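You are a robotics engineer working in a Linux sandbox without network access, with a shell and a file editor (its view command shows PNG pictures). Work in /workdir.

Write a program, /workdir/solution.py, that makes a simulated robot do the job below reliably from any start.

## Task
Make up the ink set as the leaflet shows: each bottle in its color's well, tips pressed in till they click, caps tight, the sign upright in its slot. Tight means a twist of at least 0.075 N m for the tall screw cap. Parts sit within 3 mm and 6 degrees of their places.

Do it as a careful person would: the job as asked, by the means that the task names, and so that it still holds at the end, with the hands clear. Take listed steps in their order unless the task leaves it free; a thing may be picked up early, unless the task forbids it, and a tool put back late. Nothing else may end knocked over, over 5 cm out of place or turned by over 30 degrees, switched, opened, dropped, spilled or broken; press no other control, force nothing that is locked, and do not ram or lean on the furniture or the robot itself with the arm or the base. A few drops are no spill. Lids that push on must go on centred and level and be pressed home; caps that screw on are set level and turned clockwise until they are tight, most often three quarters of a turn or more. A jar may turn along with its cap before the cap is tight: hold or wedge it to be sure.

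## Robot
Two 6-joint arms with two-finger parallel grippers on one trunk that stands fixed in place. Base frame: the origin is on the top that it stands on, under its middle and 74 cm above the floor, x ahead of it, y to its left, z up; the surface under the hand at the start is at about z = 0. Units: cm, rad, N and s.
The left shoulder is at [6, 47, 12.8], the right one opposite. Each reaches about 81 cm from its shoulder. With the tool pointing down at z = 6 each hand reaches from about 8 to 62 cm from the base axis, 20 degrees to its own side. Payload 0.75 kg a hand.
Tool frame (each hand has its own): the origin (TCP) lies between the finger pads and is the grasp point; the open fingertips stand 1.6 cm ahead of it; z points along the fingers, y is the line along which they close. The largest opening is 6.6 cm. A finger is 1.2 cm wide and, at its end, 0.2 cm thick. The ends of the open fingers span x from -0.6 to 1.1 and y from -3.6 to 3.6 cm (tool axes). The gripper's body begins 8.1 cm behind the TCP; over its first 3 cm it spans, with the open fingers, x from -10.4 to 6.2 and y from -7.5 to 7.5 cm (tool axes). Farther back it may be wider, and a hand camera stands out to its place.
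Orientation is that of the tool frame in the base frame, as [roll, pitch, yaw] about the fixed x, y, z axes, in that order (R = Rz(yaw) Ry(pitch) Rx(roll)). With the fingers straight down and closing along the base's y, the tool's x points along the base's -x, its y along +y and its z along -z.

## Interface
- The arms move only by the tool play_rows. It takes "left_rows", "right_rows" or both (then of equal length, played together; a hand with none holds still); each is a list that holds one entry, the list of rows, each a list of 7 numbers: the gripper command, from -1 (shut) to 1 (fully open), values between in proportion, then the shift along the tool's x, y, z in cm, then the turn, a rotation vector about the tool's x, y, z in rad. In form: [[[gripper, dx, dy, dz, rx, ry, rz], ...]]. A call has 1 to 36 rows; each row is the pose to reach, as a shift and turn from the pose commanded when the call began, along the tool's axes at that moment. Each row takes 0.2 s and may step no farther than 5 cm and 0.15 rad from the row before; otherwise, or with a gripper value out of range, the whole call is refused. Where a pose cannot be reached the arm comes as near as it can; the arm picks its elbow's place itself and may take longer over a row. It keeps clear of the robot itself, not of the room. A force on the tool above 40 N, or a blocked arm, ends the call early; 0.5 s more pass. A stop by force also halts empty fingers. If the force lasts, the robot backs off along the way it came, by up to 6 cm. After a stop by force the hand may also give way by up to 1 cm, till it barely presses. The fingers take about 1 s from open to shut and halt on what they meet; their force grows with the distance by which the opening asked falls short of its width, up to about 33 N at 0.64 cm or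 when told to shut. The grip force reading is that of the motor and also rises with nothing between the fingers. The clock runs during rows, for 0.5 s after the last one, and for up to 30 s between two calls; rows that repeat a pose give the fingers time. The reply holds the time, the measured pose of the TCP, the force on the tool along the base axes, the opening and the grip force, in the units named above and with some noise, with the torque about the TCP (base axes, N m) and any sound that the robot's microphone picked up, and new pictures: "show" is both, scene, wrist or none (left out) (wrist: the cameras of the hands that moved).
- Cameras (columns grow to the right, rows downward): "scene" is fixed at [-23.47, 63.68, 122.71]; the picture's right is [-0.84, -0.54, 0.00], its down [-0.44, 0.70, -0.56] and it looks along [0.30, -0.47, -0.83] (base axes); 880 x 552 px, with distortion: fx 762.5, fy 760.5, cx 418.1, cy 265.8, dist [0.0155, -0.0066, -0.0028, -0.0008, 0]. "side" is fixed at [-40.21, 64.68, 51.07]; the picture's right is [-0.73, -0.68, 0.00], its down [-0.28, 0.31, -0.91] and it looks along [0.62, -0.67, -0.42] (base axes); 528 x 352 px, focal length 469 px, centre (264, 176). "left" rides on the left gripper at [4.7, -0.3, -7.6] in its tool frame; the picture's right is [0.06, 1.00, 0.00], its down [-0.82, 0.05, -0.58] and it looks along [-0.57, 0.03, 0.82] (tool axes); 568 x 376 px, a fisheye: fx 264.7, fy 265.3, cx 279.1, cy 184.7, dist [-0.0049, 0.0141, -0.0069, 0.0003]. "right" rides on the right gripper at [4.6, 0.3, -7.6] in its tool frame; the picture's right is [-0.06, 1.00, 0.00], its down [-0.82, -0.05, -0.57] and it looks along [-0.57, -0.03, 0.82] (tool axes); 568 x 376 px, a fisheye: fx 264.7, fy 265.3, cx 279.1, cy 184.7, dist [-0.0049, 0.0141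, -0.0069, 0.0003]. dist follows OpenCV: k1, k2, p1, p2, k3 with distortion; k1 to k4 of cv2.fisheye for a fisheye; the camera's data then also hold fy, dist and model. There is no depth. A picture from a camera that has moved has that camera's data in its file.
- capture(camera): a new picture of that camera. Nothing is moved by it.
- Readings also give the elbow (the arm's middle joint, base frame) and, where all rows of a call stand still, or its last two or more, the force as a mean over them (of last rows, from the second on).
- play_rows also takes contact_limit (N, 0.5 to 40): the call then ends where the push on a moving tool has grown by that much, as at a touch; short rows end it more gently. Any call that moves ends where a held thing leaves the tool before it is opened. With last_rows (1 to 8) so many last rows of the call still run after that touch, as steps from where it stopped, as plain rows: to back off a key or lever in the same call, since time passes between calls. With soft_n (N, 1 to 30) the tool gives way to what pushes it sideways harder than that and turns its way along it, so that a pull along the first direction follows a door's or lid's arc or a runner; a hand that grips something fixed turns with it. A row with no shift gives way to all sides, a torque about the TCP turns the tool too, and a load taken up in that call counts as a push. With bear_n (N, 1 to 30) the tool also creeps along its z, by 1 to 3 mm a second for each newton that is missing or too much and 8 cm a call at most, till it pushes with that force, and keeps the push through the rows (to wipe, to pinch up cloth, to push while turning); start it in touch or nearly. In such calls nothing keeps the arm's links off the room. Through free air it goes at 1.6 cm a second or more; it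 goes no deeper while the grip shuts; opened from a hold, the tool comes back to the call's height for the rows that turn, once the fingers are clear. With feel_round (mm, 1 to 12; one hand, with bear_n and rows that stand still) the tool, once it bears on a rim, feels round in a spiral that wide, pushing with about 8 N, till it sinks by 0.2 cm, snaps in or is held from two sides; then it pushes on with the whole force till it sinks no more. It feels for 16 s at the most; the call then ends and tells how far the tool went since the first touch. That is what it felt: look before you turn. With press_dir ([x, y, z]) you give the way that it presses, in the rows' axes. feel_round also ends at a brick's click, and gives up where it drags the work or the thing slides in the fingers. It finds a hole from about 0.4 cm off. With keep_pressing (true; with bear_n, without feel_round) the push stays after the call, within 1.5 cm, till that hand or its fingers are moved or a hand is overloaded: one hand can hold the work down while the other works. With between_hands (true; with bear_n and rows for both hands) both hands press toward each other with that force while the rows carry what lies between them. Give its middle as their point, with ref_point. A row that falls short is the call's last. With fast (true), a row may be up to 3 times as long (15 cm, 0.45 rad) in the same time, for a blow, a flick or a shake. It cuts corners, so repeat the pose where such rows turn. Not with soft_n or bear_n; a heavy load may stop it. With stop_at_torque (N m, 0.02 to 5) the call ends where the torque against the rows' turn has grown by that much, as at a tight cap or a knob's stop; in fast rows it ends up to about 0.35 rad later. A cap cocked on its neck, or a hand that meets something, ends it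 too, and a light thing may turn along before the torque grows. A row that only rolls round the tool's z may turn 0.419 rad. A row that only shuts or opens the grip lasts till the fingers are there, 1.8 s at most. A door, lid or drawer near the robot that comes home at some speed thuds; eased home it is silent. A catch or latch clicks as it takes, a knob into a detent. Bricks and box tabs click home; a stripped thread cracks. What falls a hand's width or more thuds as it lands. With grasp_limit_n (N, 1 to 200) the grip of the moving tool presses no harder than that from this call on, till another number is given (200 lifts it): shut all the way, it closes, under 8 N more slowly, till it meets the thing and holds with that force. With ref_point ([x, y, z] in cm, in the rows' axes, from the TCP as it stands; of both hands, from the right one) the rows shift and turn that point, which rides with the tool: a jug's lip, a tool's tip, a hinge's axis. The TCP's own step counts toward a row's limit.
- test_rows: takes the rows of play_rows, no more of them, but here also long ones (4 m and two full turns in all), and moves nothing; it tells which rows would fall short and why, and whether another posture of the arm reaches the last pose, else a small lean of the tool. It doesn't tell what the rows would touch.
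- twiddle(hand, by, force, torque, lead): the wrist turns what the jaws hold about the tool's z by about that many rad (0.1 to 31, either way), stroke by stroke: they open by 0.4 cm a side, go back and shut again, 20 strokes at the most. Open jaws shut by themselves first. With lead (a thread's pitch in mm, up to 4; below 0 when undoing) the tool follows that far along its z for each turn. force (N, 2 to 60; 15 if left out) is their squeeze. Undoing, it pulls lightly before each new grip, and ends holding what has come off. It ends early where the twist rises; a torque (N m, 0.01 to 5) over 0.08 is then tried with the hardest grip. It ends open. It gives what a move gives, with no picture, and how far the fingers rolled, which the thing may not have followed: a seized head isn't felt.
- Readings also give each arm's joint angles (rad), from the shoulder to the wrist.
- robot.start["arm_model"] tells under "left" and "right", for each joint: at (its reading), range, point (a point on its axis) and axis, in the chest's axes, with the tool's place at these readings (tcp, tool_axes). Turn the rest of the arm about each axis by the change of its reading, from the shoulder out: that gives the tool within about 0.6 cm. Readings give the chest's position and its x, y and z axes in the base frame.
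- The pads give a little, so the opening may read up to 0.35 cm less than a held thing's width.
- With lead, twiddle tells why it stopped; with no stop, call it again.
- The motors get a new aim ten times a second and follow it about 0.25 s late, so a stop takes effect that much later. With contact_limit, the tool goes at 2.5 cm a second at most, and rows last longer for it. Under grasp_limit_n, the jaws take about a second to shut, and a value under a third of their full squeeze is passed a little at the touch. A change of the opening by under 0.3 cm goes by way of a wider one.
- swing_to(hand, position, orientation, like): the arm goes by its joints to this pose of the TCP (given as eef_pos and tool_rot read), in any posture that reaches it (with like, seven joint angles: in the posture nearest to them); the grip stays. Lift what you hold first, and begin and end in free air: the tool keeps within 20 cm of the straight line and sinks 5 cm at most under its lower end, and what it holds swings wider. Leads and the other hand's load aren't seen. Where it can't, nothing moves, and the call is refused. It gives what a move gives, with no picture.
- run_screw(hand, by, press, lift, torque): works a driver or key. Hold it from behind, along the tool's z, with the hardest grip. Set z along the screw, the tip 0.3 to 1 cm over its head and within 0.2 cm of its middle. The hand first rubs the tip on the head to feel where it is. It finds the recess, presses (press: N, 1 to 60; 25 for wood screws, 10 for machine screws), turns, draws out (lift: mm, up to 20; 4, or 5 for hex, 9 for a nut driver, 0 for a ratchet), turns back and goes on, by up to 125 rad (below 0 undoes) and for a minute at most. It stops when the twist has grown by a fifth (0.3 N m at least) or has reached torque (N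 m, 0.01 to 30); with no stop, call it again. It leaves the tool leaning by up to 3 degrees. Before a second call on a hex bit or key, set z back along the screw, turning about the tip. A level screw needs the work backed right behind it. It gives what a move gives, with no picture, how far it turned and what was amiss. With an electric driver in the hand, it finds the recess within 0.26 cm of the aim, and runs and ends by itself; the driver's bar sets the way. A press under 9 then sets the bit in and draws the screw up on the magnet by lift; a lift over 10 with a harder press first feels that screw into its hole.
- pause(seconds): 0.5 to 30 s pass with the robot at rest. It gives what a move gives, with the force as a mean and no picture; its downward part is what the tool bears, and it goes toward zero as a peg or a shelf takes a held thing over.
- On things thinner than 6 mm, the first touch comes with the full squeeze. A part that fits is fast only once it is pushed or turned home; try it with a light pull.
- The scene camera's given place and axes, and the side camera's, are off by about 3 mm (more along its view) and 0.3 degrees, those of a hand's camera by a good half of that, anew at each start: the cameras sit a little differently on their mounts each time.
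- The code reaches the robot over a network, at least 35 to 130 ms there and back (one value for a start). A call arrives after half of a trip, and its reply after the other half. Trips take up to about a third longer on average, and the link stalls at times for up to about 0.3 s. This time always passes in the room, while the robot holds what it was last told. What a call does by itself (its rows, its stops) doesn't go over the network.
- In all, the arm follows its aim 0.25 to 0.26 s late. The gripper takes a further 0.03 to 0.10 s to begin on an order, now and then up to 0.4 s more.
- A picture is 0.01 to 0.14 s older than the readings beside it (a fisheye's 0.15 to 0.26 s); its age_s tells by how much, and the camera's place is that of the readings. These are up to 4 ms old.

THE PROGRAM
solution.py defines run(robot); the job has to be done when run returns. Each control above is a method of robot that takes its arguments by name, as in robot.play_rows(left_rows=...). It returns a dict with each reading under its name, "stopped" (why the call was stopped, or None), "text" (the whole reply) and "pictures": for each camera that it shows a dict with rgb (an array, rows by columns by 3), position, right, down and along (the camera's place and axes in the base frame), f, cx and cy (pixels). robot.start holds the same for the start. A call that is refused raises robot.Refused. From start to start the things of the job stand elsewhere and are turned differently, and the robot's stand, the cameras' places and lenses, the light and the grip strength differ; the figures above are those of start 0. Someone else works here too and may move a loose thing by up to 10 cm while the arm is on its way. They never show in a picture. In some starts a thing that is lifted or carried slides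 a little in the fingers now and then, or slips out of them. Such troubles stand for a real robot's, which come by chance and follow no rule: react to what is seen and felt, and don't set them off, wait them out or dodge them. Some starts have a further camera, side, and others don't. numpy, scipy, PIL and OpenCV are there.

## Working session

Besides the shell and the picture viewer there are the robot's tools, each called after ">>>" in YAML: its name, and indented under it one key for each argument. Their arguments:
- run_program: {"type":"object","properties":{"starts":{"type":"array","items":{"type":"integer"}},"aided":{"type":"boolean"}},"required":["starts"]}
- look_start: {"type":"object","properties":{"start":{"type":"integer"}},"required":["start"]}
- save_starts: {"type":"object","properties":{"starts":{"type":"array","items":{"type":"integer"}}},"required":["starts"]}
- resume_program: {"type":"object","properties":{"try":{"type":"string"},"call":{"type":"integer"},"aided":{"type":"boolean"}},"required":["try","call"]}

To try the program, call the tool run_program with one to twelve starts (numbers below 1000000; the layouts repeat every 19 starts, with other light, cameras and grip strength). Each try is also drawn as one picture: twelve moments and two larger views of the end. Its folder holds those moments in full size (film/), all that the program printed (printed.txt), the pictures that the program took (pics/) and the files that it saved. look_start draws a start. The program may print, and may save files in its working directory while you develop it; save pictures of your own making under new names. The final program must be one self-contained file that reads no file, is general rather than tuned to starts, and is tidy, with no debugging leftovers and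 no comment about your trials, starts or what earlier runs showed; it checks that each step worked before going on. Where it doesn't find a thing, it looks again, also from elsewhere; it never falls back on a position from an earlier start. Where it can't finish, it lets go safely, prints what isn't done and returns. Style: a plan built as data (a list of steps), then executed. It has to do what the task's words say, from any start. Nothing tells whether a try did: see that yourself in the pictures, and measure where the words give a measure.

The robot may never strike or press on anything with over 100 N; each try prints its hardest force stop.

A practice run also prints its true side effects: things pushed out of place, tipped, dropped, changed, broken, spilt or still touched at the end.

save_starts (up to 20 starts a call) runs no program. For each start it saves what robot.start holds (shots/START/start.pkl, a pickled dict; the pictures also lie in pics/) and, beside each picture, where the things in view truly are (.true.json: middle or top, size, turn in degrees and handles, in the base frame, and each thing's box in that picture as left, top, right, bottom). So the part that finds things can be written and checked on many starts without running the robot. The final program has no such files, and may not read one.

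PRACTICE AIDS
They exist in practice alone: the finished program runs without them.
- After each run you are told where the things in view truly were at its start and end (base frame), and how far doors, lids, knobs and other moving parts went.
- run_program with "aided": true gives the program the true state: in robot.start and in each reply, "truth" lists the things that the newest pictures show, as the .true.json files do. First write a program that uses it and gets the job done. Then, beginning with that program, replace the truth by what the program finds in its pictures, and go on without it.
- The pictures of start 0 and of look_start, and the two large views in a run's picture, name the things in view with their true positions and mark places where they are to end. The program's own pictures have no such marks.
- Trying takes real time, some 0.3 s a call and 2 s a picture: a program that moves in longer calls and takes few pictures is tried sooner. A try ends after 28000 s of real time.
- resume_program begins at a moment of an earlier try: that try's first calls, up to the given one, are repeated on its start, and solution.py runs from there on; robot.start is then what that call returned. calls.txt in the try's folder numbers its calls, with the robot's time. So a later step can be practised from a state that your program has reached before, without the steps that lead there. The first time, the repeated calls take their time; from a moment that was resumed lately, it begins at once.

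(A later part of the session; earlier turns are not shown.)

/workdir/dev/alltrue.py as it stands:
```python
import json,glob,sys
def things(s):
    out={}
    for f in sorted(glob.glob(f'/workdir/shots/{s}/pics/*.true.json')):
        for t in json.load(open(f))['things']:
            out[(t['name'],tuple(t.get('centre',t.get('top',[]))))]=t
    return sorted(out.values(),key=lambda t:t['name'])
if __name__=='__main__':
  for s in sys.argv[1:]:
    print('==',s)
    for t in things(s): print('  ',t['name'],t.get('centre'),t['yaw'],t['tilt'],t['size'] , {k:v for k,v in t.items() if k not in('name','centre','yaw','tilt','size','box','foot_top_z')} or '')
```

```bash
cd /workdir; ls runs/003_start8 runs/003_start8/*/ | head -70; cut -c1-200 runs/003_start8/printed.txt | grep -v "^truth"; head -5 runs/003_start8/calls.txt | cut -c1-300
```

```text
runs/003_start8:
calls.txt
film
film.png
log.pkl
pics
printed.txt
solution.py

runs/003_start8/film/:
00_0s.png
01_7s.png
02_12s.png
03_24s.png
04_30s.png
05_36s.png
06_42s.png
07_47s.png
08_53s.png
09_65s.png
10_71s.png
11_71s.png

runs/003_start8/pics/:
000_left.json
000_left.png
000_right.json
000_right.png
000_scene.json
000_scene.png
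000_side.json
000_side.png
001_left.json
001_left.png
002_left.json
002_left.png
003_left.json
003_left.png
004_left.json
004_left.png
006_left.json
006_left.png
064_left.json
064_left.png
066_left.json
066_left.png
067_left.json
067_left.png
068_left.json
068_left.png
070_right.json
070_right.png
071_right.json
071_right.png
072_right.json
072_right.png
073_right.json
073_right.png
073_scene.json
073_scene.png
075_side.json
075_side.png
/workdir/runs/003_start8 ['.link', 'solution.py', 'printed.txt', 'pics'] 2 True
left cmd [35  0 20] err [-2.72  0.84  1.68] [ 0.21  0.29 -0.02] F [-4.8, 8.6, -4.1] t 1.2 real 1.2 None
t: 1.2
left_eef_pos: [32.28, 0.84, 21.68]
left_tool_rot: [3.138, -0.005, -3.142]
left_wrist_force: [-4.8, 8.6, -4.1]
left_wrist_torque: [-0.22, -0.13, 0.07]
left_opening: 6.59
left_gripper_force: 0.0
left_joint angles: [1.052, 0.834, 0.0, 0.286, 0.003, 2.028, 1.052]
left_elbow: [19.01, 24.2, 28.61]
left hand out of reach, approached as far as the arm can: row 2 (row 2: the arm is stretched; short by 0.6 cm and 0.0 rad)
right_eef_pos: [38.47, -35.47, 26.55]
right_tool_rot: [-3.136, -0.007, -3.14]
right_wrist_force: [-0.3, -0.4, -0.6]
right_wrist_torque: [0.05, 0.08, 0.02]
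right_opening: 6.59
right_gripper_force: 0.0
right_joint angles: [0.342, -0.037, 0.0, 1.491, -0.002, 1.698, 0.34]
right_elbow: [10.61, -45.39, 43.0]
left joints allow a turn about the tool's z of: [4.014, -1.92]
chest position: [-0.0, 0.0, 12.81]
chest axes: [[1.0, 0.0, 0.0], [0.0, 1.0, 0.0], [0.0, 0.0, 1.0]]
left cmd [33  0 13] err [-2.36  0.95 -0.21] [ 1.81  1.09 -0.11] F [10.0, -18.2, 2.0] t 2.6 real 1.3 None
left cmd [31  6  9] err [-2.72  1.01  0.39] [ 1.47  1.03 -0.1 ] F [7.0, -12.9, 0.8] t 4.0 real 1.1 None
left cmd [37  0 16] err [-2.71  0.84  1.51] [0.57 0.44 0.08] F [-9.3, 14.0, -5.9] t 6.8 real 1.7 None
left cmd [37  0 10] err [-2.69  0.91 -0.31] [ 1.89  1.3  -0.01] F [10.9, -17.6, 2.2] t 8.2 real 1.3 None
left cmd [37.1  0.  10. ] err [-2.79  0.91 -0.29] [ 1.89  1.3  -0.01] F [10.0, -17.2, 2.1] t 9.1 real 0.4 None
left cmd [37.2  0.  10. ] err [-2.86  0.94 -0.27] [ 1.89  1.29 -0.13] F [8.2, -11.7, 0.8] t 10.1 real 0.4 None
left cmd [37.3  0.  10. ] err [-2.79  1.04 -0.24] [ 1.78  1.29 -0.13] F [-1.0, 1.0, -4.2] t 11.1 real 0.4 None
left cmd [37.4  0.  10. ] err [-2.88  1.03 -0.19] [ 1.78  1.29 -0.13] F [-0.5, 0.3, -3.6] t 12.1 real 0.4 None
left cmd [37.5  0.  10. ] err [-2.92  1.03 -0.13] [ 1.72  1.18 -0.13] F [-4.2, 6.4, -4.7] t 13.0 real 0.7 None
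left cmd [37.6  0.  10. ] err [-2.87  0.95  0.19] [ 1.38  1.01 -0.14] F [-5.4, 8.5, -5.7] t 14.0 real 0.4 None
left cmd [37.7  0.  10. ] err [-2.82  0.95  0.48] [ 1.2   0.89 -0.14] F [-6.3, 9.3, -4.5] t 15.0 real 0.4 None
left cmd [37.8  0.  10. ] err [-2.76  0.96  0.7 ] [ 1.03  0.78 -0.14] F [-7.4, 10.8, -4.6] t 16.0 real 0.4 None
left cmd [37.7  0.  10. ] err [-2.65  0.95  0.71] [ 0.92  0.78 -0.14] F [2.3, -4.2, 1.4] t 17.0 real 0.4 None
left cmd [37.6  0.  10. ] err [-2.59  0.98  0.6 ] [ 1.03  0.78 -0.14] F [8.3, -13.2, 3.2] t 17.9 real 0.4 None
left cmd [37.5  0.  10. ] err [-2.53  0.97  0.56] [ 1.09  0.78 -0.26] F [7.9, -13.1, 2.9] t 18.9 real 0.7 None
left cmd [37.4  0.  10. ] err [-2.46  0.97  0.53] [ 1.09  0.89 -0.25] F [8.7, -13.7, 2.6] t 19.9 real 0.4 None
left cmd [37.3  0.  10. ] err [-2.57  0.96  0.3 ] [ 1.38  1.01 -0.25] F [10.3, -15.3, 2.2] t 20.9 real 0.4 None
left cmd [37.2  0.  10. ] err [-2.48  0.97  0.3 ] [ 1.38  1.01 -0.25] F [8.9, -14.3, 2.9] t 21.9 real 0.4 None
left cmd [37.1  0.  10. ] err [-2.44  1.    0.2 ] [ 1.49  1.12 -0.25] F [10.0, -15.5, 3.2] t 22.8 real 0.4 None
left cmd [37.  0. 10.] err [-2.48  0.98  0.08] [ 1.6   1.24 -0.13] F [11.1, -17.2, 2.6] t 23.8 real 0.4 None
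left cmd [37.   0.1 10. ] err [-2.52  0.94 -0.11] [ 1.78  1.29 -0.13] F [11.8, -17.5, 3.0] t 24.8 real 0.7 None
left cmd [37.   0.2 10. ] err [-2.61  0.91 -0.22] [ 1.89  1.29 -0.24] F [11.4, -18.3, 2.7] t 25.8 real 0.4 None
left cmd [37.   0.3 10. ] err [-2.64  0.92 -0.13] [ 1.78  1.29 -0.24] F [11.5, -18.1, 2.7] t 26.8 real 0.4 None
left cmd [37.   0.4 10. ] err [-2.7   0.88 -0.22] [ 1.78  1.29 -0.24] F [11.7, -18.6, 2.4] t 27.7 real 0.4 None
left cmd [37.   0.5 10. ] err [-2.69  0.81 -0.21] [ 1.78  1.29 -0.13] F [10.9, -18.0, 2.8] t 28.7 real 0.4 None
left cmd [37.   0.6 10. ] err [-2.68  0.94 -0.19] [ 1.78  1.29 -0.13] F [10.8, -18.4, 1.7] t 29.7 real 0.4 None
left cmd [37.   0.7 10. ] err [-2.74  0.93 -0.19] [ 1.89  1.29 -0.13] F [10.7, -18.0, 2.2] t 30.7 real 0.7 None
left cmd [37.   0.8 10. ] err [-2.74  0.87 -0.18] [ 1.89  1.29 -0.13] F [10.9, -17.4, 1.9] t 31.6 real 0.4 None
left cmd [37.   0.7 10. ] err [-2.74  0.97 -0.16] [ 1.78  1.29 -0.13] F [6.3, -10.6, -0.1] t 32.6 real 0.4 None
left cmd [37.   0.6 10. ] err [-2.74  1.07 -0.14] [ 1.78  1.29 -0.13] F [5.9, -10.0, 0.7] t 33.7 real 0.4 None
left cmd [37.   0.5 10. ] err [-2.74  1.15 -0.09] [ 1.78  1.29 -0.13] F [-3.4, 4.1, -5.1] t 34.6 real 0.4 None
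left cmd [37.   0.4 10. ] err [-2.63  1.11  0.28] [ 1.26  1.01 -0.14] F [-4.6, 7.7, -5.2] t 35.6 real 0.4 None
left cmd [37.   0.3 10. ] err [-2.63  1.19  0.32] [ 1.26  1.01 -0.14] F [-3.8, 7.5, -4.5] t 36.6 real 0.8 None
left cmd [37.   0.2 10. ] err [-2.61  1.11  0.75] [ 0.92  0.78 -0.14] F [-6.4, 11.8, -4.7] t 37.6 real 0.4 None
left cmd [37.   0.1 10. ] err [-2.58  1.14  0.88] [ 0.8   0.72 -0.14] F [-7.9, 12.7, -4.5] t 38.6 real 0.4 None
left cmd [37.  0. 10.] err [-2.53  1.12  1.24] [ 0.52  0.49 -0.15] F [-8.6, 14.9, -4.7] t 39.5 real 0.4 None
left cmd [37.   0.  10.1] err [-2.54  1.11  1.16] [ 0.52  0.49 -0.15] F [-7.1, 12.2, -3.9] t 40.5 real 0.4 None
left cmd [37.   0.  10.2] err [-2.57  1.15  1.13] [ 0.57  0.49 -0.15] F [-8.1, 14.2, -4.0] t 41.5 real 0.4 None
left cmd [37.   0.  10.3] err [-2.58  1.15  1.05] [ 0.57  0.61 -0.15] F [-5.6, 11.7, -3.8] t 42.5 real 0.7 None
left cmd [37.   0.  10.4] err [-2.58  1.09  1.28] [ 0.52  0.49 -0.15] F [-4.8, 7.8, -1.1] t 43.5 real 0.5 None
left cmd [37.   0.  10.5] err [-2.59  1.12  1.19] [ 0.52  0.49 -0.15] F [-8.7, 13.1, -5.0] t 44.4 real 0.4 None
left cmd [37.   0.  10.6] err [-2.59  1.1   1.15] [ 0.57  0.49 -0.15] F [-7.7, 14.6, -5.4] t 45.4 real 0.4 None
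left cmd [37.   0.  10.7] err [-2.6   1.1   1.08] [ 0.57  0.61 -0.15] F [-7.7, 13.6, -4.6] t 46.4 real 0.4 None
left cmd [37.   0.  10.8] err [-2.56  1.01  1.33] [ 0.4   0.38 -0.15] F [-6.1, 10.9, -2.6] t 47.4 real 0.4 None
left cmd [37.   0.  10.7] err [-2.56  0.99  1.44] [ 0.4   0.38 -0.15] F [-5.4, 9.5, -2.0] t 48.4 real 0.7 None
left cmd [37.   0.  10.6] err [-2.57  0.98  1.53] [ 0.29  0.38 -0.15] F [-2.1, 3.3, 0.3] t 49.3 real 0.4 None
left cmd [37.   0.  10.5] err [-2.54  0.94  1.63] [ 0.17  0.32 -0.09] F [4.8, -7.4, 4.6] t 50.3 real 0.4 None
left cmd [37.   0.  10.4] err [-2.58  0.97  1.49] [ 0.29  0.43 -0.15] F [4.4, -7.6, 4.1] t 51.3 real 0.4 None
left cmd [37.   0.  10.3] err [-2.57  0.95  1.55] [ 0.17  0.32 -0.15] F [4.6, -6.6, 4.7] t 52.2 real 0.4 None
left cmd [37.   0.  10.2] err [-2.61  1.    1.31] [ 0.52  0.49 -0.15] F [3.3, -3.0, 2.1] t 53.2 real 0.5 None
left cmd [37.   0.  10.1] err [-2.62  1.01  1.27] [ 0.52  0.49 -0.15] F [4.3, -8.1, 3.7] t 54.2 real 0.7 None
left cmd [37.  0. 10.] err [-2.63  1.01  1.32] [ 0.52  0.49 -0.15] F [5.2, -8.3, 3.7] t 55.2 real 0.4 None
left cmd [30  5 16] err [-2.42  0.95  0.29] [ 1.41  0.91 -0.1 ] F [8.6, -13.7, 2.2] t 57.4 real 0.9 None
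left cmd [23.7 10.7 11. ] err [-2.49  0.91  0.87] [ 1.14  0.76 -0.1 ] F [5.0, -9.6, 0.9] t 58.9 real 1.2 None
left cmd [23.7 10.7 11. ] err [-2.57  0.99  0.85] [ 1.3   0.78 -0.1 ] F [4.3, -10.2, -0.7] t 60.9 real 1.5 None
left cmd [23.7 10.7 11. ] err [-2.6   1.    0.87] [ 1.23  0.69 -0.1 ] F [3.1, -5.9, -1.4] t 62.9 real 1.3 None
t: 62.9
left_eef_pos: [21.1, 11.7, 11.87]
left_tool_rot: [3.133, -0.023, 2.44]
left_wrist_force: [3.1, -5.9, -1.4]
left_mean force: [3.56, -6.69, -1.44]
left_wrist_torque: [-0.11, 0.03, -0.04]
left_opening: 0.0
left_gripper_force: 25.7
left_joint angles: [1.166, 0.155, 0.0, 1.745, 0.003, 1.267, 0.463]
left_elbow: [10.11, 37.32, 41.49]
right_eef_pos: [38.49, -35.43, 26.58]
right_tool_rot: [-3.136, -0.005, -3.138]
right_wrist_force: [1.0, 0.1, -0.1]
right_mean force: [-0.13, -0.02, 0.01]
right_wrist_torque: [-0.01, 0.02, 0.02]
right_opening: 6.59
right_gripper_force: 0.0
right_joint angles: [0.344, -0.037, 0.0, 1.489, -0.003, 1.696, 0.34]
right_elbow: [10.61, -45.39, 43.0]
left joints allow a turn about the tool's z of: [3.491, -2.443]
chest position: [-0.0, 0.0, 12.81]
chest axes: [[1.0, 0.0, 0.0], [0.0, 1.0, 0.0], [0.0, 0.0, 1.0]]
left cmd [25 20 22] err [-2.62  0.96  0.84] [ 1.43  1.11 -0.1 ] F [-1.1, 0.0, -6.8] t 64.7 real 1.2 None
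right cmd [ 34.1 -28.   14. ] err [ 0.09 -0.02  0.49] [ 0.09 -0.29 -0.25] F [0.8, 0.0, 4.5] t 66.7 real 1.5 None
right cmd [ 34.1 -28.    8.5] err [0.13 0.02 0.4 ] [ 0.02 -0.19 -0.08] F [1.8, -0.6, 4.4] t 67.9 real 1.0 None
right cmd [ 39.  -35.    8.5] err [-0.36  0.16  0.11] [-0.17  0.09  0.15] F [-8.7, -2.1, -1.2] t 69.3 real 1.1 None
right cmd [ 39 -35  20] err [ 0.16  0.1  -1.02] [-0.82  1.87  0.14] F [0.3, 1.1, -5.0] t 70.8 real 2.7 None
{'stopped': None, 'text': 'left hand would fall short: row 2 (row 2: the arm is stretched; short by 28.3 cm and 0.0 rad; no clear posture reaches the last pose from here)', 'left hand would fall short
taken dict_keys(['stopped', 'text', 'taken', 'truth', 'pictures']) 0.35926008224487305
1 1.2 s play_rows
2 2.6 s play_rows
3 4.0 s play_rows
4 6.8 s play_rows
5 8.2 s play_rows
```

```bash
cd /workdir; cat > dev/mont.py <<'E'
import cv2,numpy as np,sys
def mont(ims,out='/workdir/view/a.jpg',cols=3,scale=1):
    ims=[cv2.imread(i) if isinstance(i,str) else i for i in ims]
    h=max(i.shape[0] for i in ims);w=max(i.shape[1] for i in ims)
    ims=[cv2.copyMakeBorder(i,0,h-i.shape[0],0,w-i.shape[1],0) for i in ims]
    cols=min(cols,len(ims))
    while len(ims)%cols: ims.append(ims[0]*0)
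    m=np.vstack([np.hstack(ims[k:k+cols]) for k in range(0,len(ims),cols)])
    if scale!=1: m=cv2.resize(m,None,fx=scale,fy=scale,interpolation=cv2.INTER_CUBIC if scale>1 else cv2.INTER_AREA)
    cv2.imwrite(out,m,[1,92])
if __name__=='__main__':
    mont(sys.argv[3:],cols=int(sys.argv[1]),scale=float(sys.argv[2]))
E
cd runs/003_start8/pics; python3 /workdir/dev/mont.py 3 1 001_left.png 003_left.png 006_left.png 064_left.png 066_left.png 067_left.png 070_right.png 071_right.png 072_right.png
```

```text
(no output)
```

View /workdir/view/a.jpg

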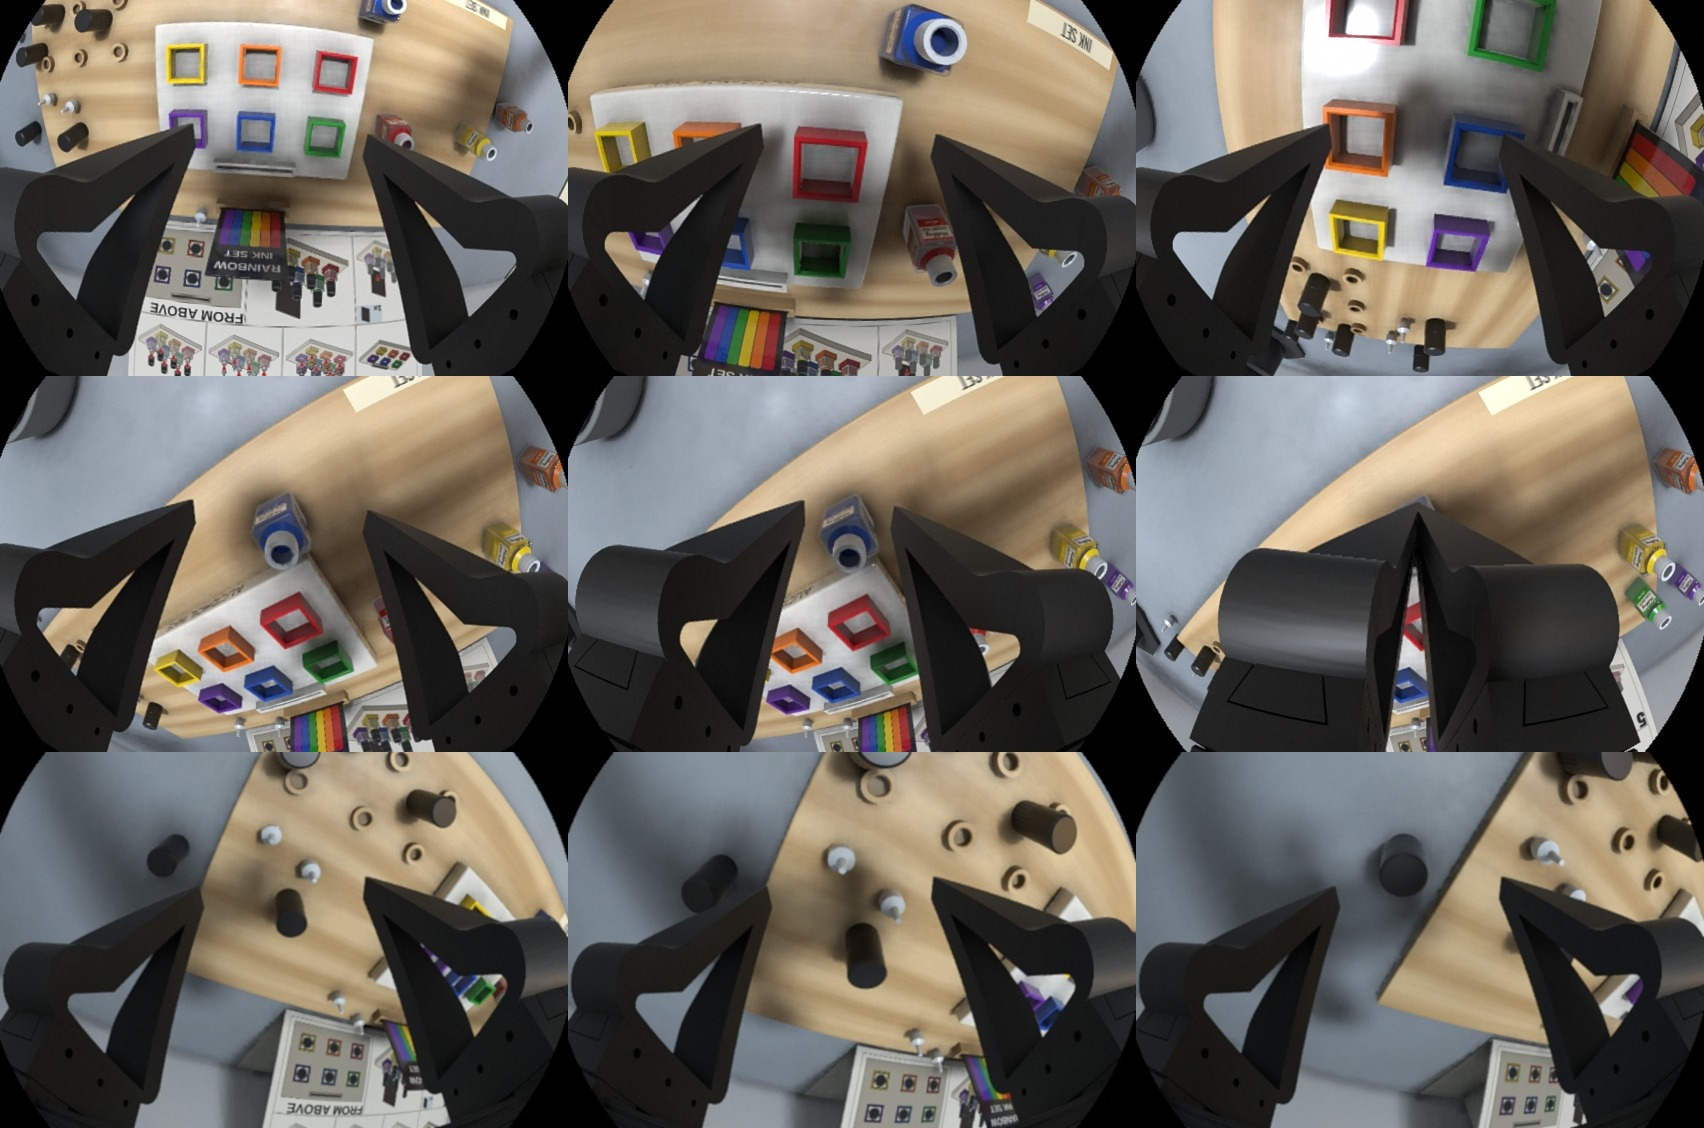

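```bash
cd /workdir; cat > dev/base.py <<'E'
import numpy as np, cv2, pickle
from scipy.spatial.transform import Rotation as Rot
np.set_printoptions(precision=3,suppress=True,linewidth=200)
SG={'left':-1,'right':1}
def rx(a): c,s=np.cos(a),np.sin(a); return np.array([[1,0,0],[0,c,-s],[0,s,c]])
def ry(a): c,s=np.cos(a),np.sin(a); return np.array([[c,0,s],[0,1,0],[-s,0,c]])
def rz(a): c,s=np.cos(a),np.sin(a); return np.array([[c,-s,0],[s,c,0],[0,0,1]])
UP=np.array([5.955,0,30.]);FORE=30.;HAND=19.97
def fk(h,q):
    s=SG[h];R=rz(s*q[0])@ry(q[1]);p=np.array([6,-47.*s,12.8])+R@UP
    R=R@ry(q[2]);p=p+R[:,2]*FORE
    R=R@rz(s*q[3])@ry(q[4])@rz(s*q[5])
    return p+R[:,2]*HAND,R
def jac(h,q):
    p,R=fk(h,q);J=np.zeros((6,6))
    for i in range(6):
        d=np.zeros(6);d[i]=1e-5;p2,R2=fk(h,q+d);J[:3,i]=(p2-p)/1e-5;J[3:,i]=rv(R2@R.T)/1e-5
    return J
def ik(h,p,R,like=None):
    s=SG[h];w=p-R[:,2]*HAND-np.array([6,-47.*s,12.8])
    az=np.arctan2(w[1],w[0]);r=np.hypot(w[0],w[1]);a=np.linalg.norm(UP);k=np.arctan2(UP[0],UP[2])
    c=(r*r+w[2]**2-a*a-FORE**2)/(2*a*FORE)
    if abs(c)>1: return None
    e=np.arccos(c);u=np.arctan2(r,w[2])-np.arctan2(FORE*np.sin(e),a+FORE*np.cos(e))
    M=(rz(az)@ry(u+e)).T@R
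    return np.array([s*az,u-k,e+k,s*np.arctan2(M[1,2],M[0,2]),np.arccos(np.clip(M[2,2],-1,1)),s*np.arctan2(M[2,1],-M[2,0])])
def rv(R): return Rot.from_matrix(R).as_rotvec()
def rm(w): return Rot.from_rotvec(w).as_matrix()
def rq(o,h): return np.delete(np.array(o[h+'_joint angles']),2)
def rpose(o,h): return np.array(o[h+'_eef_pos']),Rot.from_euler('xyz',o[h+'_tool_rot']).as_matrix()
class Cam:
    def __init__(s,d):
        s.p=np.array(d['position'],float);R=np.array([d['right'],d['down'],d['along']]).T
        u,_,v=np.linalg.svd(R);s.R=u@v
        s.f=np.array([d['f'],d.get('fy',d['f'])]);s.c=np.array([d['cx'],d['cy']]);s.fish=d.get('model')=='fisheye'
        s.k=np.array(d.get('dist',[0]*5),float);s.rgb=d.get('rgb')
    def proj(s,P,p=None,R=None):
        X=(np.asarray(P,float)-(s.p if p is None else p))@(s.R if R is None else R)
        if s.fish:
            r=np.hypot(X[...,0],X[...,1])+1e-9;t=np.arctan2(r,X[...,2]);t2=t*t;k=s.k
            u=X[...,:2]*(t*(1+t2*(k[0]+t2*(k[1]+t2*(k[2]+t2*k[3]))))/r)[...,None]
        else:
            x=X[...,0]/X[...,2];y=X[...,1]/X[...,2];r=x*x+y*y;k=s.k;m=1+r*(k[0]+r*(k[1]+r*k[4]))
            u=np.stack([x*m+2*k[2]*x*y+k[3]*(r+2*x*x),y*m+k[2]*(r+2*y*y)+2*k[3]*x*y],-1)
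        return u*s.f+s.c
    def ray(s,uv):
        K=np.array([[s.f[0],0,s.c[0]],[0,s.f[1],s.c[1]],[0,0,1]]);uv=np.asarray(uv,float);a=uv.reshape(-1,1,2)
        u=(cv2.fisheye.undistortPoints(a,K,s.k) if s.fish else cv2.undistortPoints(a,K,s.k)).reshape(uv.shape)
        d=np.concatenate([u,np.ones(u.shape[:-1]+(1,))],-1)@s.R.T
        return d/np.linalg.norm(d,axis=-1,keepdims=True)
    def onz(s,uv,z):
        d=s.ray(uv);return s.p+d*((z-s.p[2])/d[...,2])[...,None]
def start(s): return pickle.load(open(f'/workdir/shots/{s}/start.pkl','rb'))
E
cd dev; python3 -c "
from base import *
L=pickle.load(open('../runs/003_start8/log.pkl','rb'))
for h,p,R,o in L[:6]+L[-10:]:
    q=rq(o,h);a,B=fk(h,q);pm,Rm=rpose(o,h)
    x=''
    if h in o['pictures']:
        c=Cam(o['pictures'][h]);x=(Rm.T@(c.p-pm),rv(Rm.T@c.R))
    print(h,q,pm-a,rv(Rm@B.T),o[h+'_opening'],*x)
print(L[0][3].keys())
for s in (0,1,2,3,4):
  o=start(s)
  for h in SG:
    pm,Rm=rpose(o,h);c=Cam(o['pictures'][h]);m=o['arm_model'][h];print(s,h,Rm.T@(c.p-pm),rv(Rm.T@c.R),c.f,c.c,c.k,c.rgb.shape,fk(h,np.delete(m['at'],2))[0]-m['tcp'])
"
```

```text
left [1.052 0.834 0.286 0.003 2.028 1.052] [ 0.    -0.025  0.032] [-0.001 -0.001  0.001] 6.59 [ 4.688 -0.274 -7.648] [-0.489 -0.461  1.46 ]
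left [1.079 0.654 0.925 0.003 1.6   1.075] [0.03  0.018 0.005] [ 0.    -0.001  0.002] 6.59 [ 4.675 -0.266 -7.655] [-0.489 -0.46   1.462]
left [1.061 0.419 1.436 0.003 1.318 1.058] [-0.027  0.027 -0.02 ] [-0.  0.  0.] 6.59 [ 4.698 -0.291 -7.667] [-0.491 -0.46   1.462]
left [ 1.021  0.784  0.529  0.002  1.841 -0.178] [ 0.023  0.04  -0.008] [ 0.    -0.     0.001] 6.59 [ 4.647 -0.31  -7.664] [-0.489 -0.461  1.46 ]
left [ 1.019  0.757  0.841  0.002  1.585 -0.552] [-0.013 -0.004 -0.059] [-0.001 -0.001  0.001] 6.59 [ 4.646 -0.283 -7.676] [-0.487 -0.462  1.461]
left [ 1.019  0.757  0.841  0.002  1.585 -0.552] [-0.013 -0.004 -0.039] [-0.001 -0.001  0.001] 6.59
left [ 1.018  0.721  0.853  0.002  1.578 -0.557] [ 0.014  0.047 -0.018] [0.001 0.001 0.002] 6.59
left [1.086 0.394 1.243 0.003 1.534 0.384] [ 0.027 -0.002  0.021] [ 0.    -0.001  0.   ] 6.59
left [1.162 0.159 1.742 0.003 1.267 0.461] [-0.034 -0.056  0.081] [-0.003  0.    -0.002] 6.59 [ 4.684 -0.302 -7.636] [-0.489 -0.459  1.461]
left [1.164 0.155 1.744 0.003 1.267 0.463] [-0.022  0.003 -0.037] [ 0.001  0.001 -0.002] 3.3 [ 4.703 -0.329 -7.628] [-0.489 -0.462  1.46 ]
left [1.166 0.155 1.745 0.003 1.267 0.463] [0.031 0.016 0.011] [-0.001 -0.001  0.   ] 0.0 [ 4.694 -0.321 -7.637] [-0.488 -0.46   1.461]
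left [ 1.007 -0.15   1.74   0.003  1.585  0.304] [ 0.007 -0.032  0.022] [-0.002 -0.001  0.001] 6.58 [ 4.712 -0.312 -7.65 ] [-0.489 -0.461  1.461]
right [ 0.593 -0.028  1.885 -0.002  1.279 -0.002] [-0.03   0.008 -0.026] [-0.     0.001  0.   ] 6.59 [ 4.657  0.173 -7.564] [-0.469 -0.497  1.576]
right [ 0.595  0.044  2.    -0.003  1.096 -0.003] [0.04  0.005 0.033] [ 0.002 -0.001 -0.001] 6.59 [ 4.671  0.187 -7.594] [-0.47  -0.498  1.576]
right [ 0.358  0.075  1.969 -0.003  1.101 -0.243] [ 0.007  0.009 -0.017] [ 0.001 -0.001  0.   ] 6.59 [ 4.657  0.203 -7.596] [-0.469 -0.496  1.577]
right [ 0.351  0.01   1.686 -0.002  1.48  -0.251] [-0.032 -0.011 -0.055] [-0.001  0.001  0.   ] 6.59 [ 4.66   0.195 -7.59 ] [-0.47  -0.497  1.577]
dict_keys(['stopped', 'text', 't', 'left_eef_pos', 'left_tool_rot', 'left_wrist_force', 'left_wrist_torque', 'left_opening', 'left_gripper_force', 'left_joint angles', 'left_elbow', 'left hand out of reach, approached as far as the arm can', 'right_eef_pos', 'right_tool_rot', 'right_wrist_force', 'right_wrist_torque', 'right_opening', 'right_gripper_force', 'right_joint angles', 'right_elbow', "left joints allow a turn about the tool's z of", 'chest position', 'chest axes', 'truth', 'pictures'])
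0 left [ 4.649 -0.211 -7.671] [-0.491 -0.462  1.46 ] [264.7 265.3] [279.1 184.7] [-0.005  0.014 -0.007  0.   ] (376, 568, 3) [-0.01  -0.003 12.802]
0 right [ 4.787  0.292 -7.579] [-0.47  -0.498  1.575] [264.7 265.3] [279.1 184.7] [-0.005  0.014 -0.007  0.   ] (376, 568, 3) [-0.015  0.002 12.806]
1 left [ 4.633 -0.342 -7.662] [-0.492 -0.462  1.458] [264.7 265.3] [279.1 184.7] [-0.005  0.014 -0.007  0.   ] (376, 568, 3) [-0.012 -0.005 12.803]
1 right [ 4.572  0.332 -7.571] [-0.471 -0.499  1.573] [264.7 265.3] [279.1 184.7] [-0.005  0.014 -0.007  0.   ] (376, 568, 3) [-0.011  0.001 12.799]
2 left [ 4.634 -0.316 -7.662] [-0.491 -0.464  1.46 ] [264.7 265.3] [279.1 184.7] [-0.005  0.014 -0.007  0.   ] (376, 568, 3) [-0.013  0.001 12.798]
2 right [ 4.547  0.407 -7.592] [-0.469 -0.5    1.575] [264.7 265.3] [279.1 184.7] [-0.005  0.014 -0.007  0.   ] (376, 568, 3) [-0.007  0.003 12.797]
3 left [ 4.613 -0.256 -7.631] [-0.489 -0.461  1.46 ] [264.7 265.3] [279.1 184.7] [-0.005  0.014 -0.007  0.   ] (376, 568, 3) [-0.01   0.006 12.797]
3 right [ 4.723  0.367 -7.6  ] [-0.468 -0.499  1.575] [264.7 265.3] [279.1 184.7] [-0.005  0.014 -0.007  0.   ] (376, 568, 3) [-0.006  0.003 12.795]
4 left [ 4.548 -0.316 -7.663] [-0.491 -0.464  1.457] [264.7 265.3] [279.1 184.7] [-0.005  0.014 -0.007  0.   ] (376, 568, 3) [-0.002 -0.004 12.802]
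4 right [ 4.671  0.41  -7.605] [-0.47  -0.499  1.573] [264.7 265.3] [279.1 184.7] [-0.005  0.014 -0.007  0.   ] (376, 568, 3) [-0.008  0.    12.807]
```

```bash
cd /workdir/dev; python3 -c "
from base import *
from mont import mont
from alltrue import things
ims=[]
for h in SG:
  P=[];W=[];A=[]
  for s in range(19):
    o=start(s);pm,Rm=rpose(o,h);c=Cam(o['pictures'][h]);P.append(Rm.T@(c.p-pm));W.append(rv(Rm.T@c.R));A.append(c.rgb)
  print(h,np.mean(P,0),np.std(P,0),np.mean(W,0).round(4).tolist(),np.std(W,0)*57)
  m=np.mean(A,0);ims.append((np.sqrt(m/255)*255).astype(np.uint8)[100:220,150:420,::-1])
mont(ims,cols=2,scale=3.2)
ims=[]
for z in (2.8,4.0):
  acc=[]
  for s in range(19):
    o=start(s);sg=[t for t in things(s) if 'sign' in t['name']][0]['centre']
    for n in ('scene',):
      c=Cam(o['pictures'][n]);X,Y=np.meshgrid(np.arange(6,-26,-.04),np.arange(14,-14,-.04),indexing='ij')
      uv=c.proj(np.stack([X+sg[0],Y+sg[1],X*0+z],-1)).astype(np.float32)
      acc.append(cv2.remap(c.rgb,uv[...,0],uv[...,1],1))
  ims.append(np.clip(np.percentile(acc,65,axis=0)*1.5,0,255).astype(np.uint8)[...,::-1])
mont(ims,'/workdir/view/b.jpg')
"
```

```text
left [ 4.635 -0.279 -7.658] [0.047 0.044 0.012] [-0.4903, -0.4619, 1.4596] [0.075 0.072 0.066]
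right [ 4.663  0.296 -7.581] [0.092 0.097 0.02 ] [-0.4688, -0.4982, 1.5747] [0.071 0.088 0.043]
```

View /workdir/view/a.jpg

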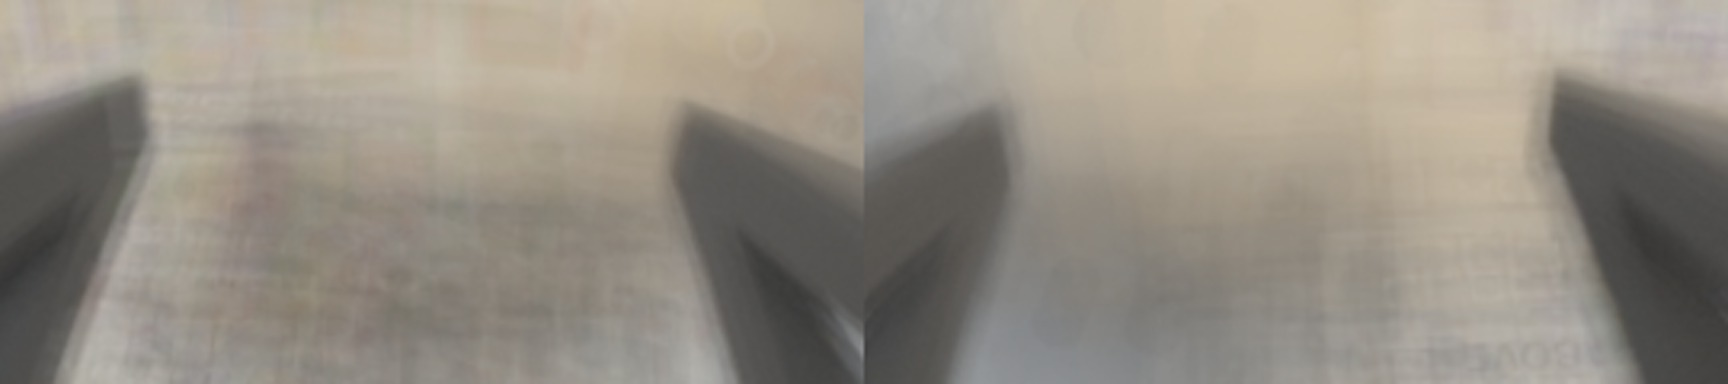

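View /workdir/view/b.jpg

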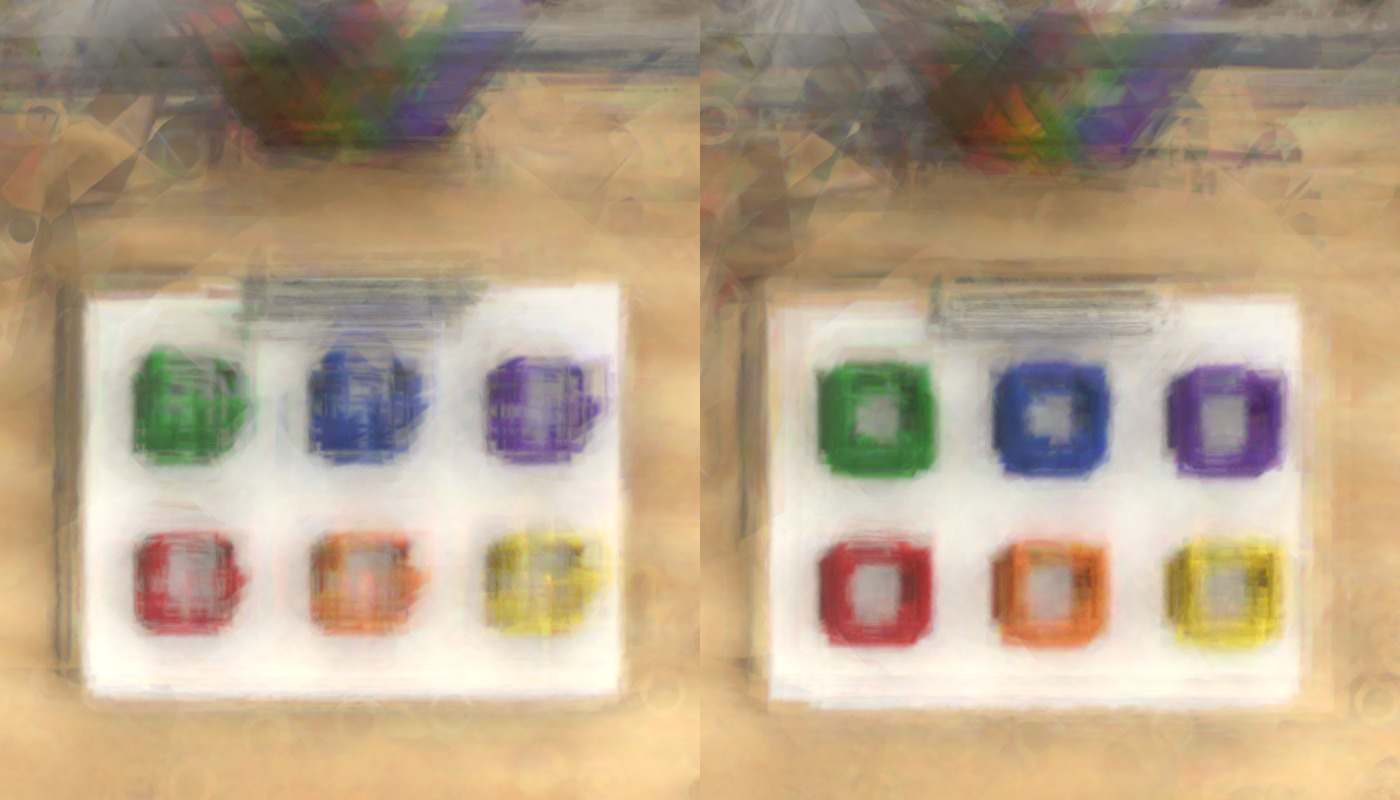

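```bash
cd /workdir; cat > solution.py <<'E'
import os, sys, time, pickle
sys.path.insert(0,'/workdir/dev')
from base import *
def Rd(yaw=0,pitch=0,roll=0):
    return rz(yaw)@ry(-pitch)@rx(roll)@np.diag([-1.,1,-1])
LOG=[]
class Arm:
    def __init__(s,robot,h):
        s.r=robot;s.h=h;s.p,s.R=rpose(robot.start,h);s.g=1
    def swing(s,p,R):
        o=s.r.swing_to(hand=s.h,position=[float(x) for x in p],orientation=Rot.from_matrix(R).as_euler('xyz').tolist())
        s.p=np.array(p,float);s.R=R;LOG.append(('swing',s.h,s.p,s.R,o));print('swing',o['t'],o[s.h+'_eef_pos']-s.p)
    def go(s,p,R,hold=0,tag='',**kw):
        d=s.R.T@(np.array(p)-s.p); w=rv(s.R.T@R)
        n=int(max(1,np.ceil(np.linalg.norm(d)/4),np.ceil(np.linalg.norm(w)/.14)))
        rows=[[s.g,*(d*i/n),*(w*i/n)] for i in list(range(1,n+1))+[n]*hold]
        o=s.r.play_rows(**{s.h+'_rows':[[[float(x) for x in r] for r in rows]]},**kw)
        s.p=np.array(p,float);s.R=R
        for k in o:
            if 'reach' in k: print(k,o[k])
        if o['stopped']: print(o['stopped'])
        o.pop('truth',0)
        LOG.append((tag,s.h,s.p,s.R,o))
        return o
def run(robot):
    t0=time.time();print(time.ctime())
    sg=[t for t in robot.start['truth'] if 'sign' in t['name']][0]['centre']
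    C=np.array([sg[0]-13.8,sg[1],3])
    A={h:Arm(robot,h) for h in SG};rng=np.random.default_rng(1)
    for h in SG: A[h].swing([30,-SG[h]*35,22],Rd(SG[h]*.5))
    for h in SG:
        a=A[h];s=SG[h]
        p=C+[-2,-s*3,12];R=Rd(s*1.);q0=ik(h,p,R)
        a.go(p+[0,0,2],R);a.go(p,R,tag='step')
        st=np.array([.002,.002,.002,.004,.004,.006])
        for k in list(range(1,13))+list(range(11,-13,-1))+list(range(-11,1)):
            a.go(*fk(h,q0+st*k),tag='step')
        for i in range(3): a.go(a.p,a.R,hold=8,tag='rest')
        n=0
        while n<24:
            yaw=s*1.+rng.uniform(-1.,1.)*1.3;R=Rd(yaw,rng.uniform(-.5,.1),rng.uniform(-.35,.35))
            look=R@np.array([-.15,0,1.]);cam=C+[*rng.uniform(-3,3,2),0]-look*rng.uniform(15,28)
            p=cam-R@np.array([4.7,0,-7.6]);q=ik(h,p,R)
            if q is None or q[2]<.5 or p[2]<13 or q[4]>2.1 or p[0]>sg[0]-8:continue
            if any((x:=ik(h,a.p+(p-a.p)*t,a.R@rm(rv(a.R.T@R)*t))) is None or x[2]<.4 for t in np.linspace(0,1,9)): continue
            a.go(p,R,hold=2,show='wrist',tag='view');n+=1
        a.swing([30,-SG[h]*35,22],Rd(SG[h]*.5))
    pickle.dump(LOG,open('log.pkl','wb'));print(time.time()-t0,time.ctime())
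E
```

```text
(no output)
```

>>> run_program:
  starts: [0,9]
  aided: true

```text
start 0: the program ran to its end; ended at 233 s after 158 calls; force stops 0; side effects: none; picture: runs/004_start0/film.png
truly, at the start (base frame, cm): square red bottle middle [6.7, 27.1, 1.4], turned -142.0 degrees; square orange bottle middle [32.2, 17.0, 4.3], turned 25.0 degrees; square yellow bottle middle [14.8, 12.3, 4.3], turned 62.0 degrees; square green bottle middle [41.6, 13.0, 4.3], turned -118.0 degrees; square blue bottle middle [32.1, 34.8, 3.1], turned 109.0 degrees; square purple bottle middle [18.7, 5.6, 4.3], turned -162.0 degrees; rainbow sign middle [43.7, 0.0, 7.5], turned -90.0 degrees; dropper tip middle [52.4, -30.7, 0.7], turned -84.0 degrees; tall screw cap middle [27.8, -35.3, 1.2], turned 179.0 degrees; dropper tip middle [38.4, -26.9, 2.8], turned 88.0 degrees; tall screw cap middle [15.2, 0.4, 3.3], turned 111.0 degrees; dropper tip middle [16.3, -13.9, 2.8], turned -81.0 degrees; tall screw cap middle [17.8, -35.1, 1.2], turned 11.0 degrees; dropper tip middle [13.7, 7.8, 2.8], turned 30.0 degrees; tall screw cap middle [43.8, -14.2, 3.3], turned -12.0 degrees; dropper tip middle [41.9, -34.3, 1.6], turned -55.0 degrees
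truly, at the end (base frame, cm): square red bottle middle [6.7, 27.1, 1.4], turned -142.0 degrees; square orange bottle middle [32.2, 17.0, 4.3], turned 25.0 degrees; square yellow bottle middle [14.8, 12.3, 4.3], turned 62.0 degrees; square green bottle middle [41.6, 13.0, 4.3], turned -118.0 degrees; square blue bottle middle [32.1, 34.8, 3.1], turned 109.0 degrees; square purple bottle middle [18.7, 5.6, 4.3], turned -162.0 degrees; rainbow sign middle [43.7, 0.0, 7.5], turned -90.0 degrees; dropper tip middle [52.4, -30.7, 0.7], turned -84.0 degrees; tall screw cap middle [27.8, -35.3, 1.2], turned 179.0 degrees; dropper tip middle [38.4, -26.9, 2.8], turned 88.0 degrees; tall screw cap middle [15.2, 0.4, 3.3], turned 111.0 degrees; dropper tip middle [16.3, -13.9, 2.8], turned -81.0 degrees; tall screw cap middle [17.8, -35.1, 1.2], turned 11.0 degrees; dropper tip middle [13.7, 7.8, 2.8], turned 30.0 degrees; tall screw cap middle [43.8, -14.2, 3.3], turned -12.0 degrees; dropper tip middle [41.9, -34.3, 1.6], turned -55.0 degrees
Wed Dec 23 03:19:21 2026
swing 1.9 [ 0.18 -0.13 -0.62]
swing 3.4 [ 0.13  0.17 -0.61]
swing 123.2 [ 0.27 -0.27 -0.63]
swing 233.2 [ 0.28  0.29 -0.65]
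137.07085585594177 Wed Dec 23 03:21:38 2026

start 9: the program ran to its end; ended at 228 s after 158 calls; force stops 0; side effects: none; picture: runs/004_start9/film.png
truly, at the start (base frame, cm): square red bottle middle [14.3, 25.5, 4.3], turned -105.0 degrees; square orange bottle middle [16.1, 19.9, 4.3], turned -122.0 degrees; square yellow bottle middle [14.7, 10.9, 4.3], turned 162.0 degrees; square green bottle middle [17.3, 2.7, 4.3], turned -6.0 degrees; square blue bottle middle [21.6, 26.7, 4.3], turned 175.0 degrees; square purple bottle middle [35.9, 34.4, 3.1], turned -178.0 degrees; rainbow sign middle [43.7, 0.0, 7.5], turned -90.0 degrees; dropper tip middle [13.9, -29.8, 2.8], turned 129.0 degrees; tall screw cap middle [17.9, -34.5, 2.1], turned 128.0 degrees; dropper tip middle [25.8, -13.2, 2.8], turned -96.0 degrees; tall screw cap middle [29.2, -33.9, 2.1], turned 43.0 degrees; dropper tip middle [45.1, -33.9, 1.6], turned 156.0 degrees; tall screw cap middle [40.5, -36.4, 2.1], turned 23.0 degrees; dropper tip middle [15.1, -20.6, 2.8], turned -88.0 degrees; tall screw cap middle [26.0, -25.9, 3.3], turned 167.0 degrees; dropper tip middle [34.0, -36.2, 0.7], turned 2.0 degrees
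truly, at the end (base frame, cm): square red bottle middle [14.3, 25.5, 4.3], turned -105.0 degrees; square orange bottle middle [16.1, 19.9, 4.3], turned -122.0 degrees; square yellow bottle middle [14.7, 10.9, 4.3], turned 162.0 degrees; square green bottle middle [17.3, 2.7, 4.3], turned -6.0 degrees; square blue bottle middle [21.6, 26.7, 4.3], turned 175.0 degrees; square purple bottle middle [35.9, 34.4, 3.1], turned -178.0 degrees; rainbow sign middle [43.7, 0.0, 7.5], turned -90.0 degrees; dropper tip middle [13.9, -29.8, 2.8], turned 129.0 degrees; tall screw cap middle [17.9, -34.5, 2.1], turned 128.0 degrees; dropper tip middle [25.8, -13.2, 2.8], turned -96.0 degrees; tall screw cap middle [29.2, -33.9, 2.1], turned 43.0 degrees; dropper tip middle [45.1, -33.9, 1.6], turned 156.0 degrees; tall screw cap middle [40.5, -36.4, 2.1], turned 23.0 degrees; dropper tip middle [15.1, -20.6, 2.8], turned -88.0 degrees; tall screw cap middle [26.0, -25.9, 3.3], turned 167.0 degrees; dropper tip middle [34.0, -36.2, 0.7], turned 2.0 degrees
Wed Dec 23 03:19:21 2026
swing 2.0 [ 0.18 -0.2  -0.64]
swing 3.5 [ 0.18  0.25 -0.62]
swing 120.7 [ 0.27 -0.25 -0.63]
swing 228.1 [ 0.28  0.37 -0.63]
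134.0070812702179 Wed Dec 23 03:21:35 2026
```

```bash
cd /workdir/dev; cat > plot.py <<'E'
import cv2,numpy as np
COL=[(200,0,0),(0,0,220),(0,150,0),(0,140,255),(160,0,160),(0,0,0),(150,150,0),(120,120,120)]
def plot(series,title='',size=(480,360),line=True):
    im=np.full((size[1],size[0],3),255,np.uint8)
    X=np.concatenate([s[0] for s in series]);Y=np.concatenate([s[1] for s in series])
    lo=np.array([np.nanmin(X),np.nanmin(Y)]);hi=np.array([np.nanmax(X),np.nanmax(Y)]);d=(hi-lo)*.05+1e-9;lo=lo-d;hi=hi+d
    T=lambda x,y:(int(40+(x-lo[0])/(hi[0]-lo[0])*(size[0]-45)),int(size[1]-18-(y-lo[1])/(hi[1]-lo[1])*(size[1]-35)))
    for ax in (0,1):
        st=10**np.floor(np.log10((hi[ax]-lo[ax])/4));n=(hi[ax]-lo[ax])/st;st*=5 if n>20 else 2 if n>10 else 1
        for v in np.arange(np.ceil(lo[ax]/st),hi[ax]/st)*st:
            a,b=(T(v,lo[1]),T(v,hi[1])) if ax==0 else (T(lo[0],v),T(hi[0],v))
            cv2.line(im,a,b,(220,220,220));cv2.putText(im,'%g'%round(v,6),(a[0]-10,a[1]+13) if ax==0 else (0,a[1]+4),0,.38,(0,0,0))
    for k,(x,y) in enumerate(series):
        P=[T(a,b) for a,b in zip(x,y) if np.isfinite(a+b)]
        for p in P: cv2.circle(im,p,2,COL[k%8],-1)
        if line: cv2.polylines(im,[np.array(P)],False,COL[k%8])
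    cv2.putText(im,title,(45,13),0,.5,(0,0,0));return im
E
python3 -c "
from base import *
from plot import plot
from mont import mont
S=[[] for j in range(6)]
for r in ('004_start0','004_start9'):
  L=pickle.load(open(f'../runs/{r}/log.pkl','rb'))
  for h in SG:
    E=[(ik(h,p,R),ik(h,*rpose(o,h)),rq(o,h)) for t,hh,p,R,o in L if hh==h and t in('step','rest')]
    E=np.array(E)*1000;print(E[0,0],(E[:,1]-E[:,2]).std(0))
    for j in range(6): S[j].append((E[:,0,j]-E[0,0,j],E[:,2,j]-E[0,0,j]))
    V=np.array([(ik(h,p,R),rq(o,h)) for t,hh,p,R,o in L if hh==h and t in('view',)])*1000
    d=np.diff(V[:,0],axis=0);e=(V[:,1]-V[:,0])[1:]
    for sg in (1,-1): print(h,sg,['%.1f+-%.1f'%(e[d[:,j]*sg>40,j].mean(),e[d[:,j]*sg>40,j].std()) for j in range(6)])
mont([plot(S[j],f'j{j}',(560,400)) for j in range(6)])
"
```

```text
[1108.969  482.452 1143.137   -0.    1516.004  108.969] [0.689 0.771 1.029 0.74  1.083 0.891]
left 1 ['-1.5+-0.8', '9.9+-11.4', '0.1+-6.9', '-4.5+-2.7', '-2.5+-5.5', '-3.3+-3.5']
left -1 ['2.4+-2.4', '46.5+-4.0', '14.8+-8.3', '0.8+-2.3', '3.4+-4.6', '3.3+-1.2']
[1108.969  482.452 1143.137    0.    1516.004  108.969] [0.666 0.798 1.108 0.847 1.009 0.994]
right 1 ['-2.8+-1.1', '10.9+-7.8', '1.3+-4.0', '-3.5+-3.0', '-0.6+-6.0', '-4.2+-2.3']
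right -1 ['1.7+-0.9', '45.0+-7.2', '9.9+-8.4', '3.3+-2.3', '2.8+-4.5', '2.4+-2.7']
[1108.969  482.452 1143.137   -0.    1516.004  108.969] [0.804 1.04  1.403 0.768 1.226 0.933]
left 1 ['-2.2+-1.2', '8.8+-11.6', '-0.8+-4.7', '-4.4+-2.0', '-3.1+-3.7', '-3.2+-1.7']
left -1 ['2.5+-2.0', '48.7+-4.0', '17.5+-6.0', '1.3+-3.4', '3.0+-2.7', '3.3+-2.9']
[1108.969  482.452 1143.137    0.    1516.004  108.969] [0.681 0.909 1.268 0.815 1.243 0.828]
right 1 ['-2.6+-1.5', '10.1+-7.5', '3.5+-9.9', '-2.4+-1.3', '-1.7+-6.3', '-4.8+-3.0']
right -1 ['2.0+-1.3', '44.5+-7.2', '8.8+-9.3', '3.3+-2.3', '1.2+-5.2', '1.1+-3.5']
```

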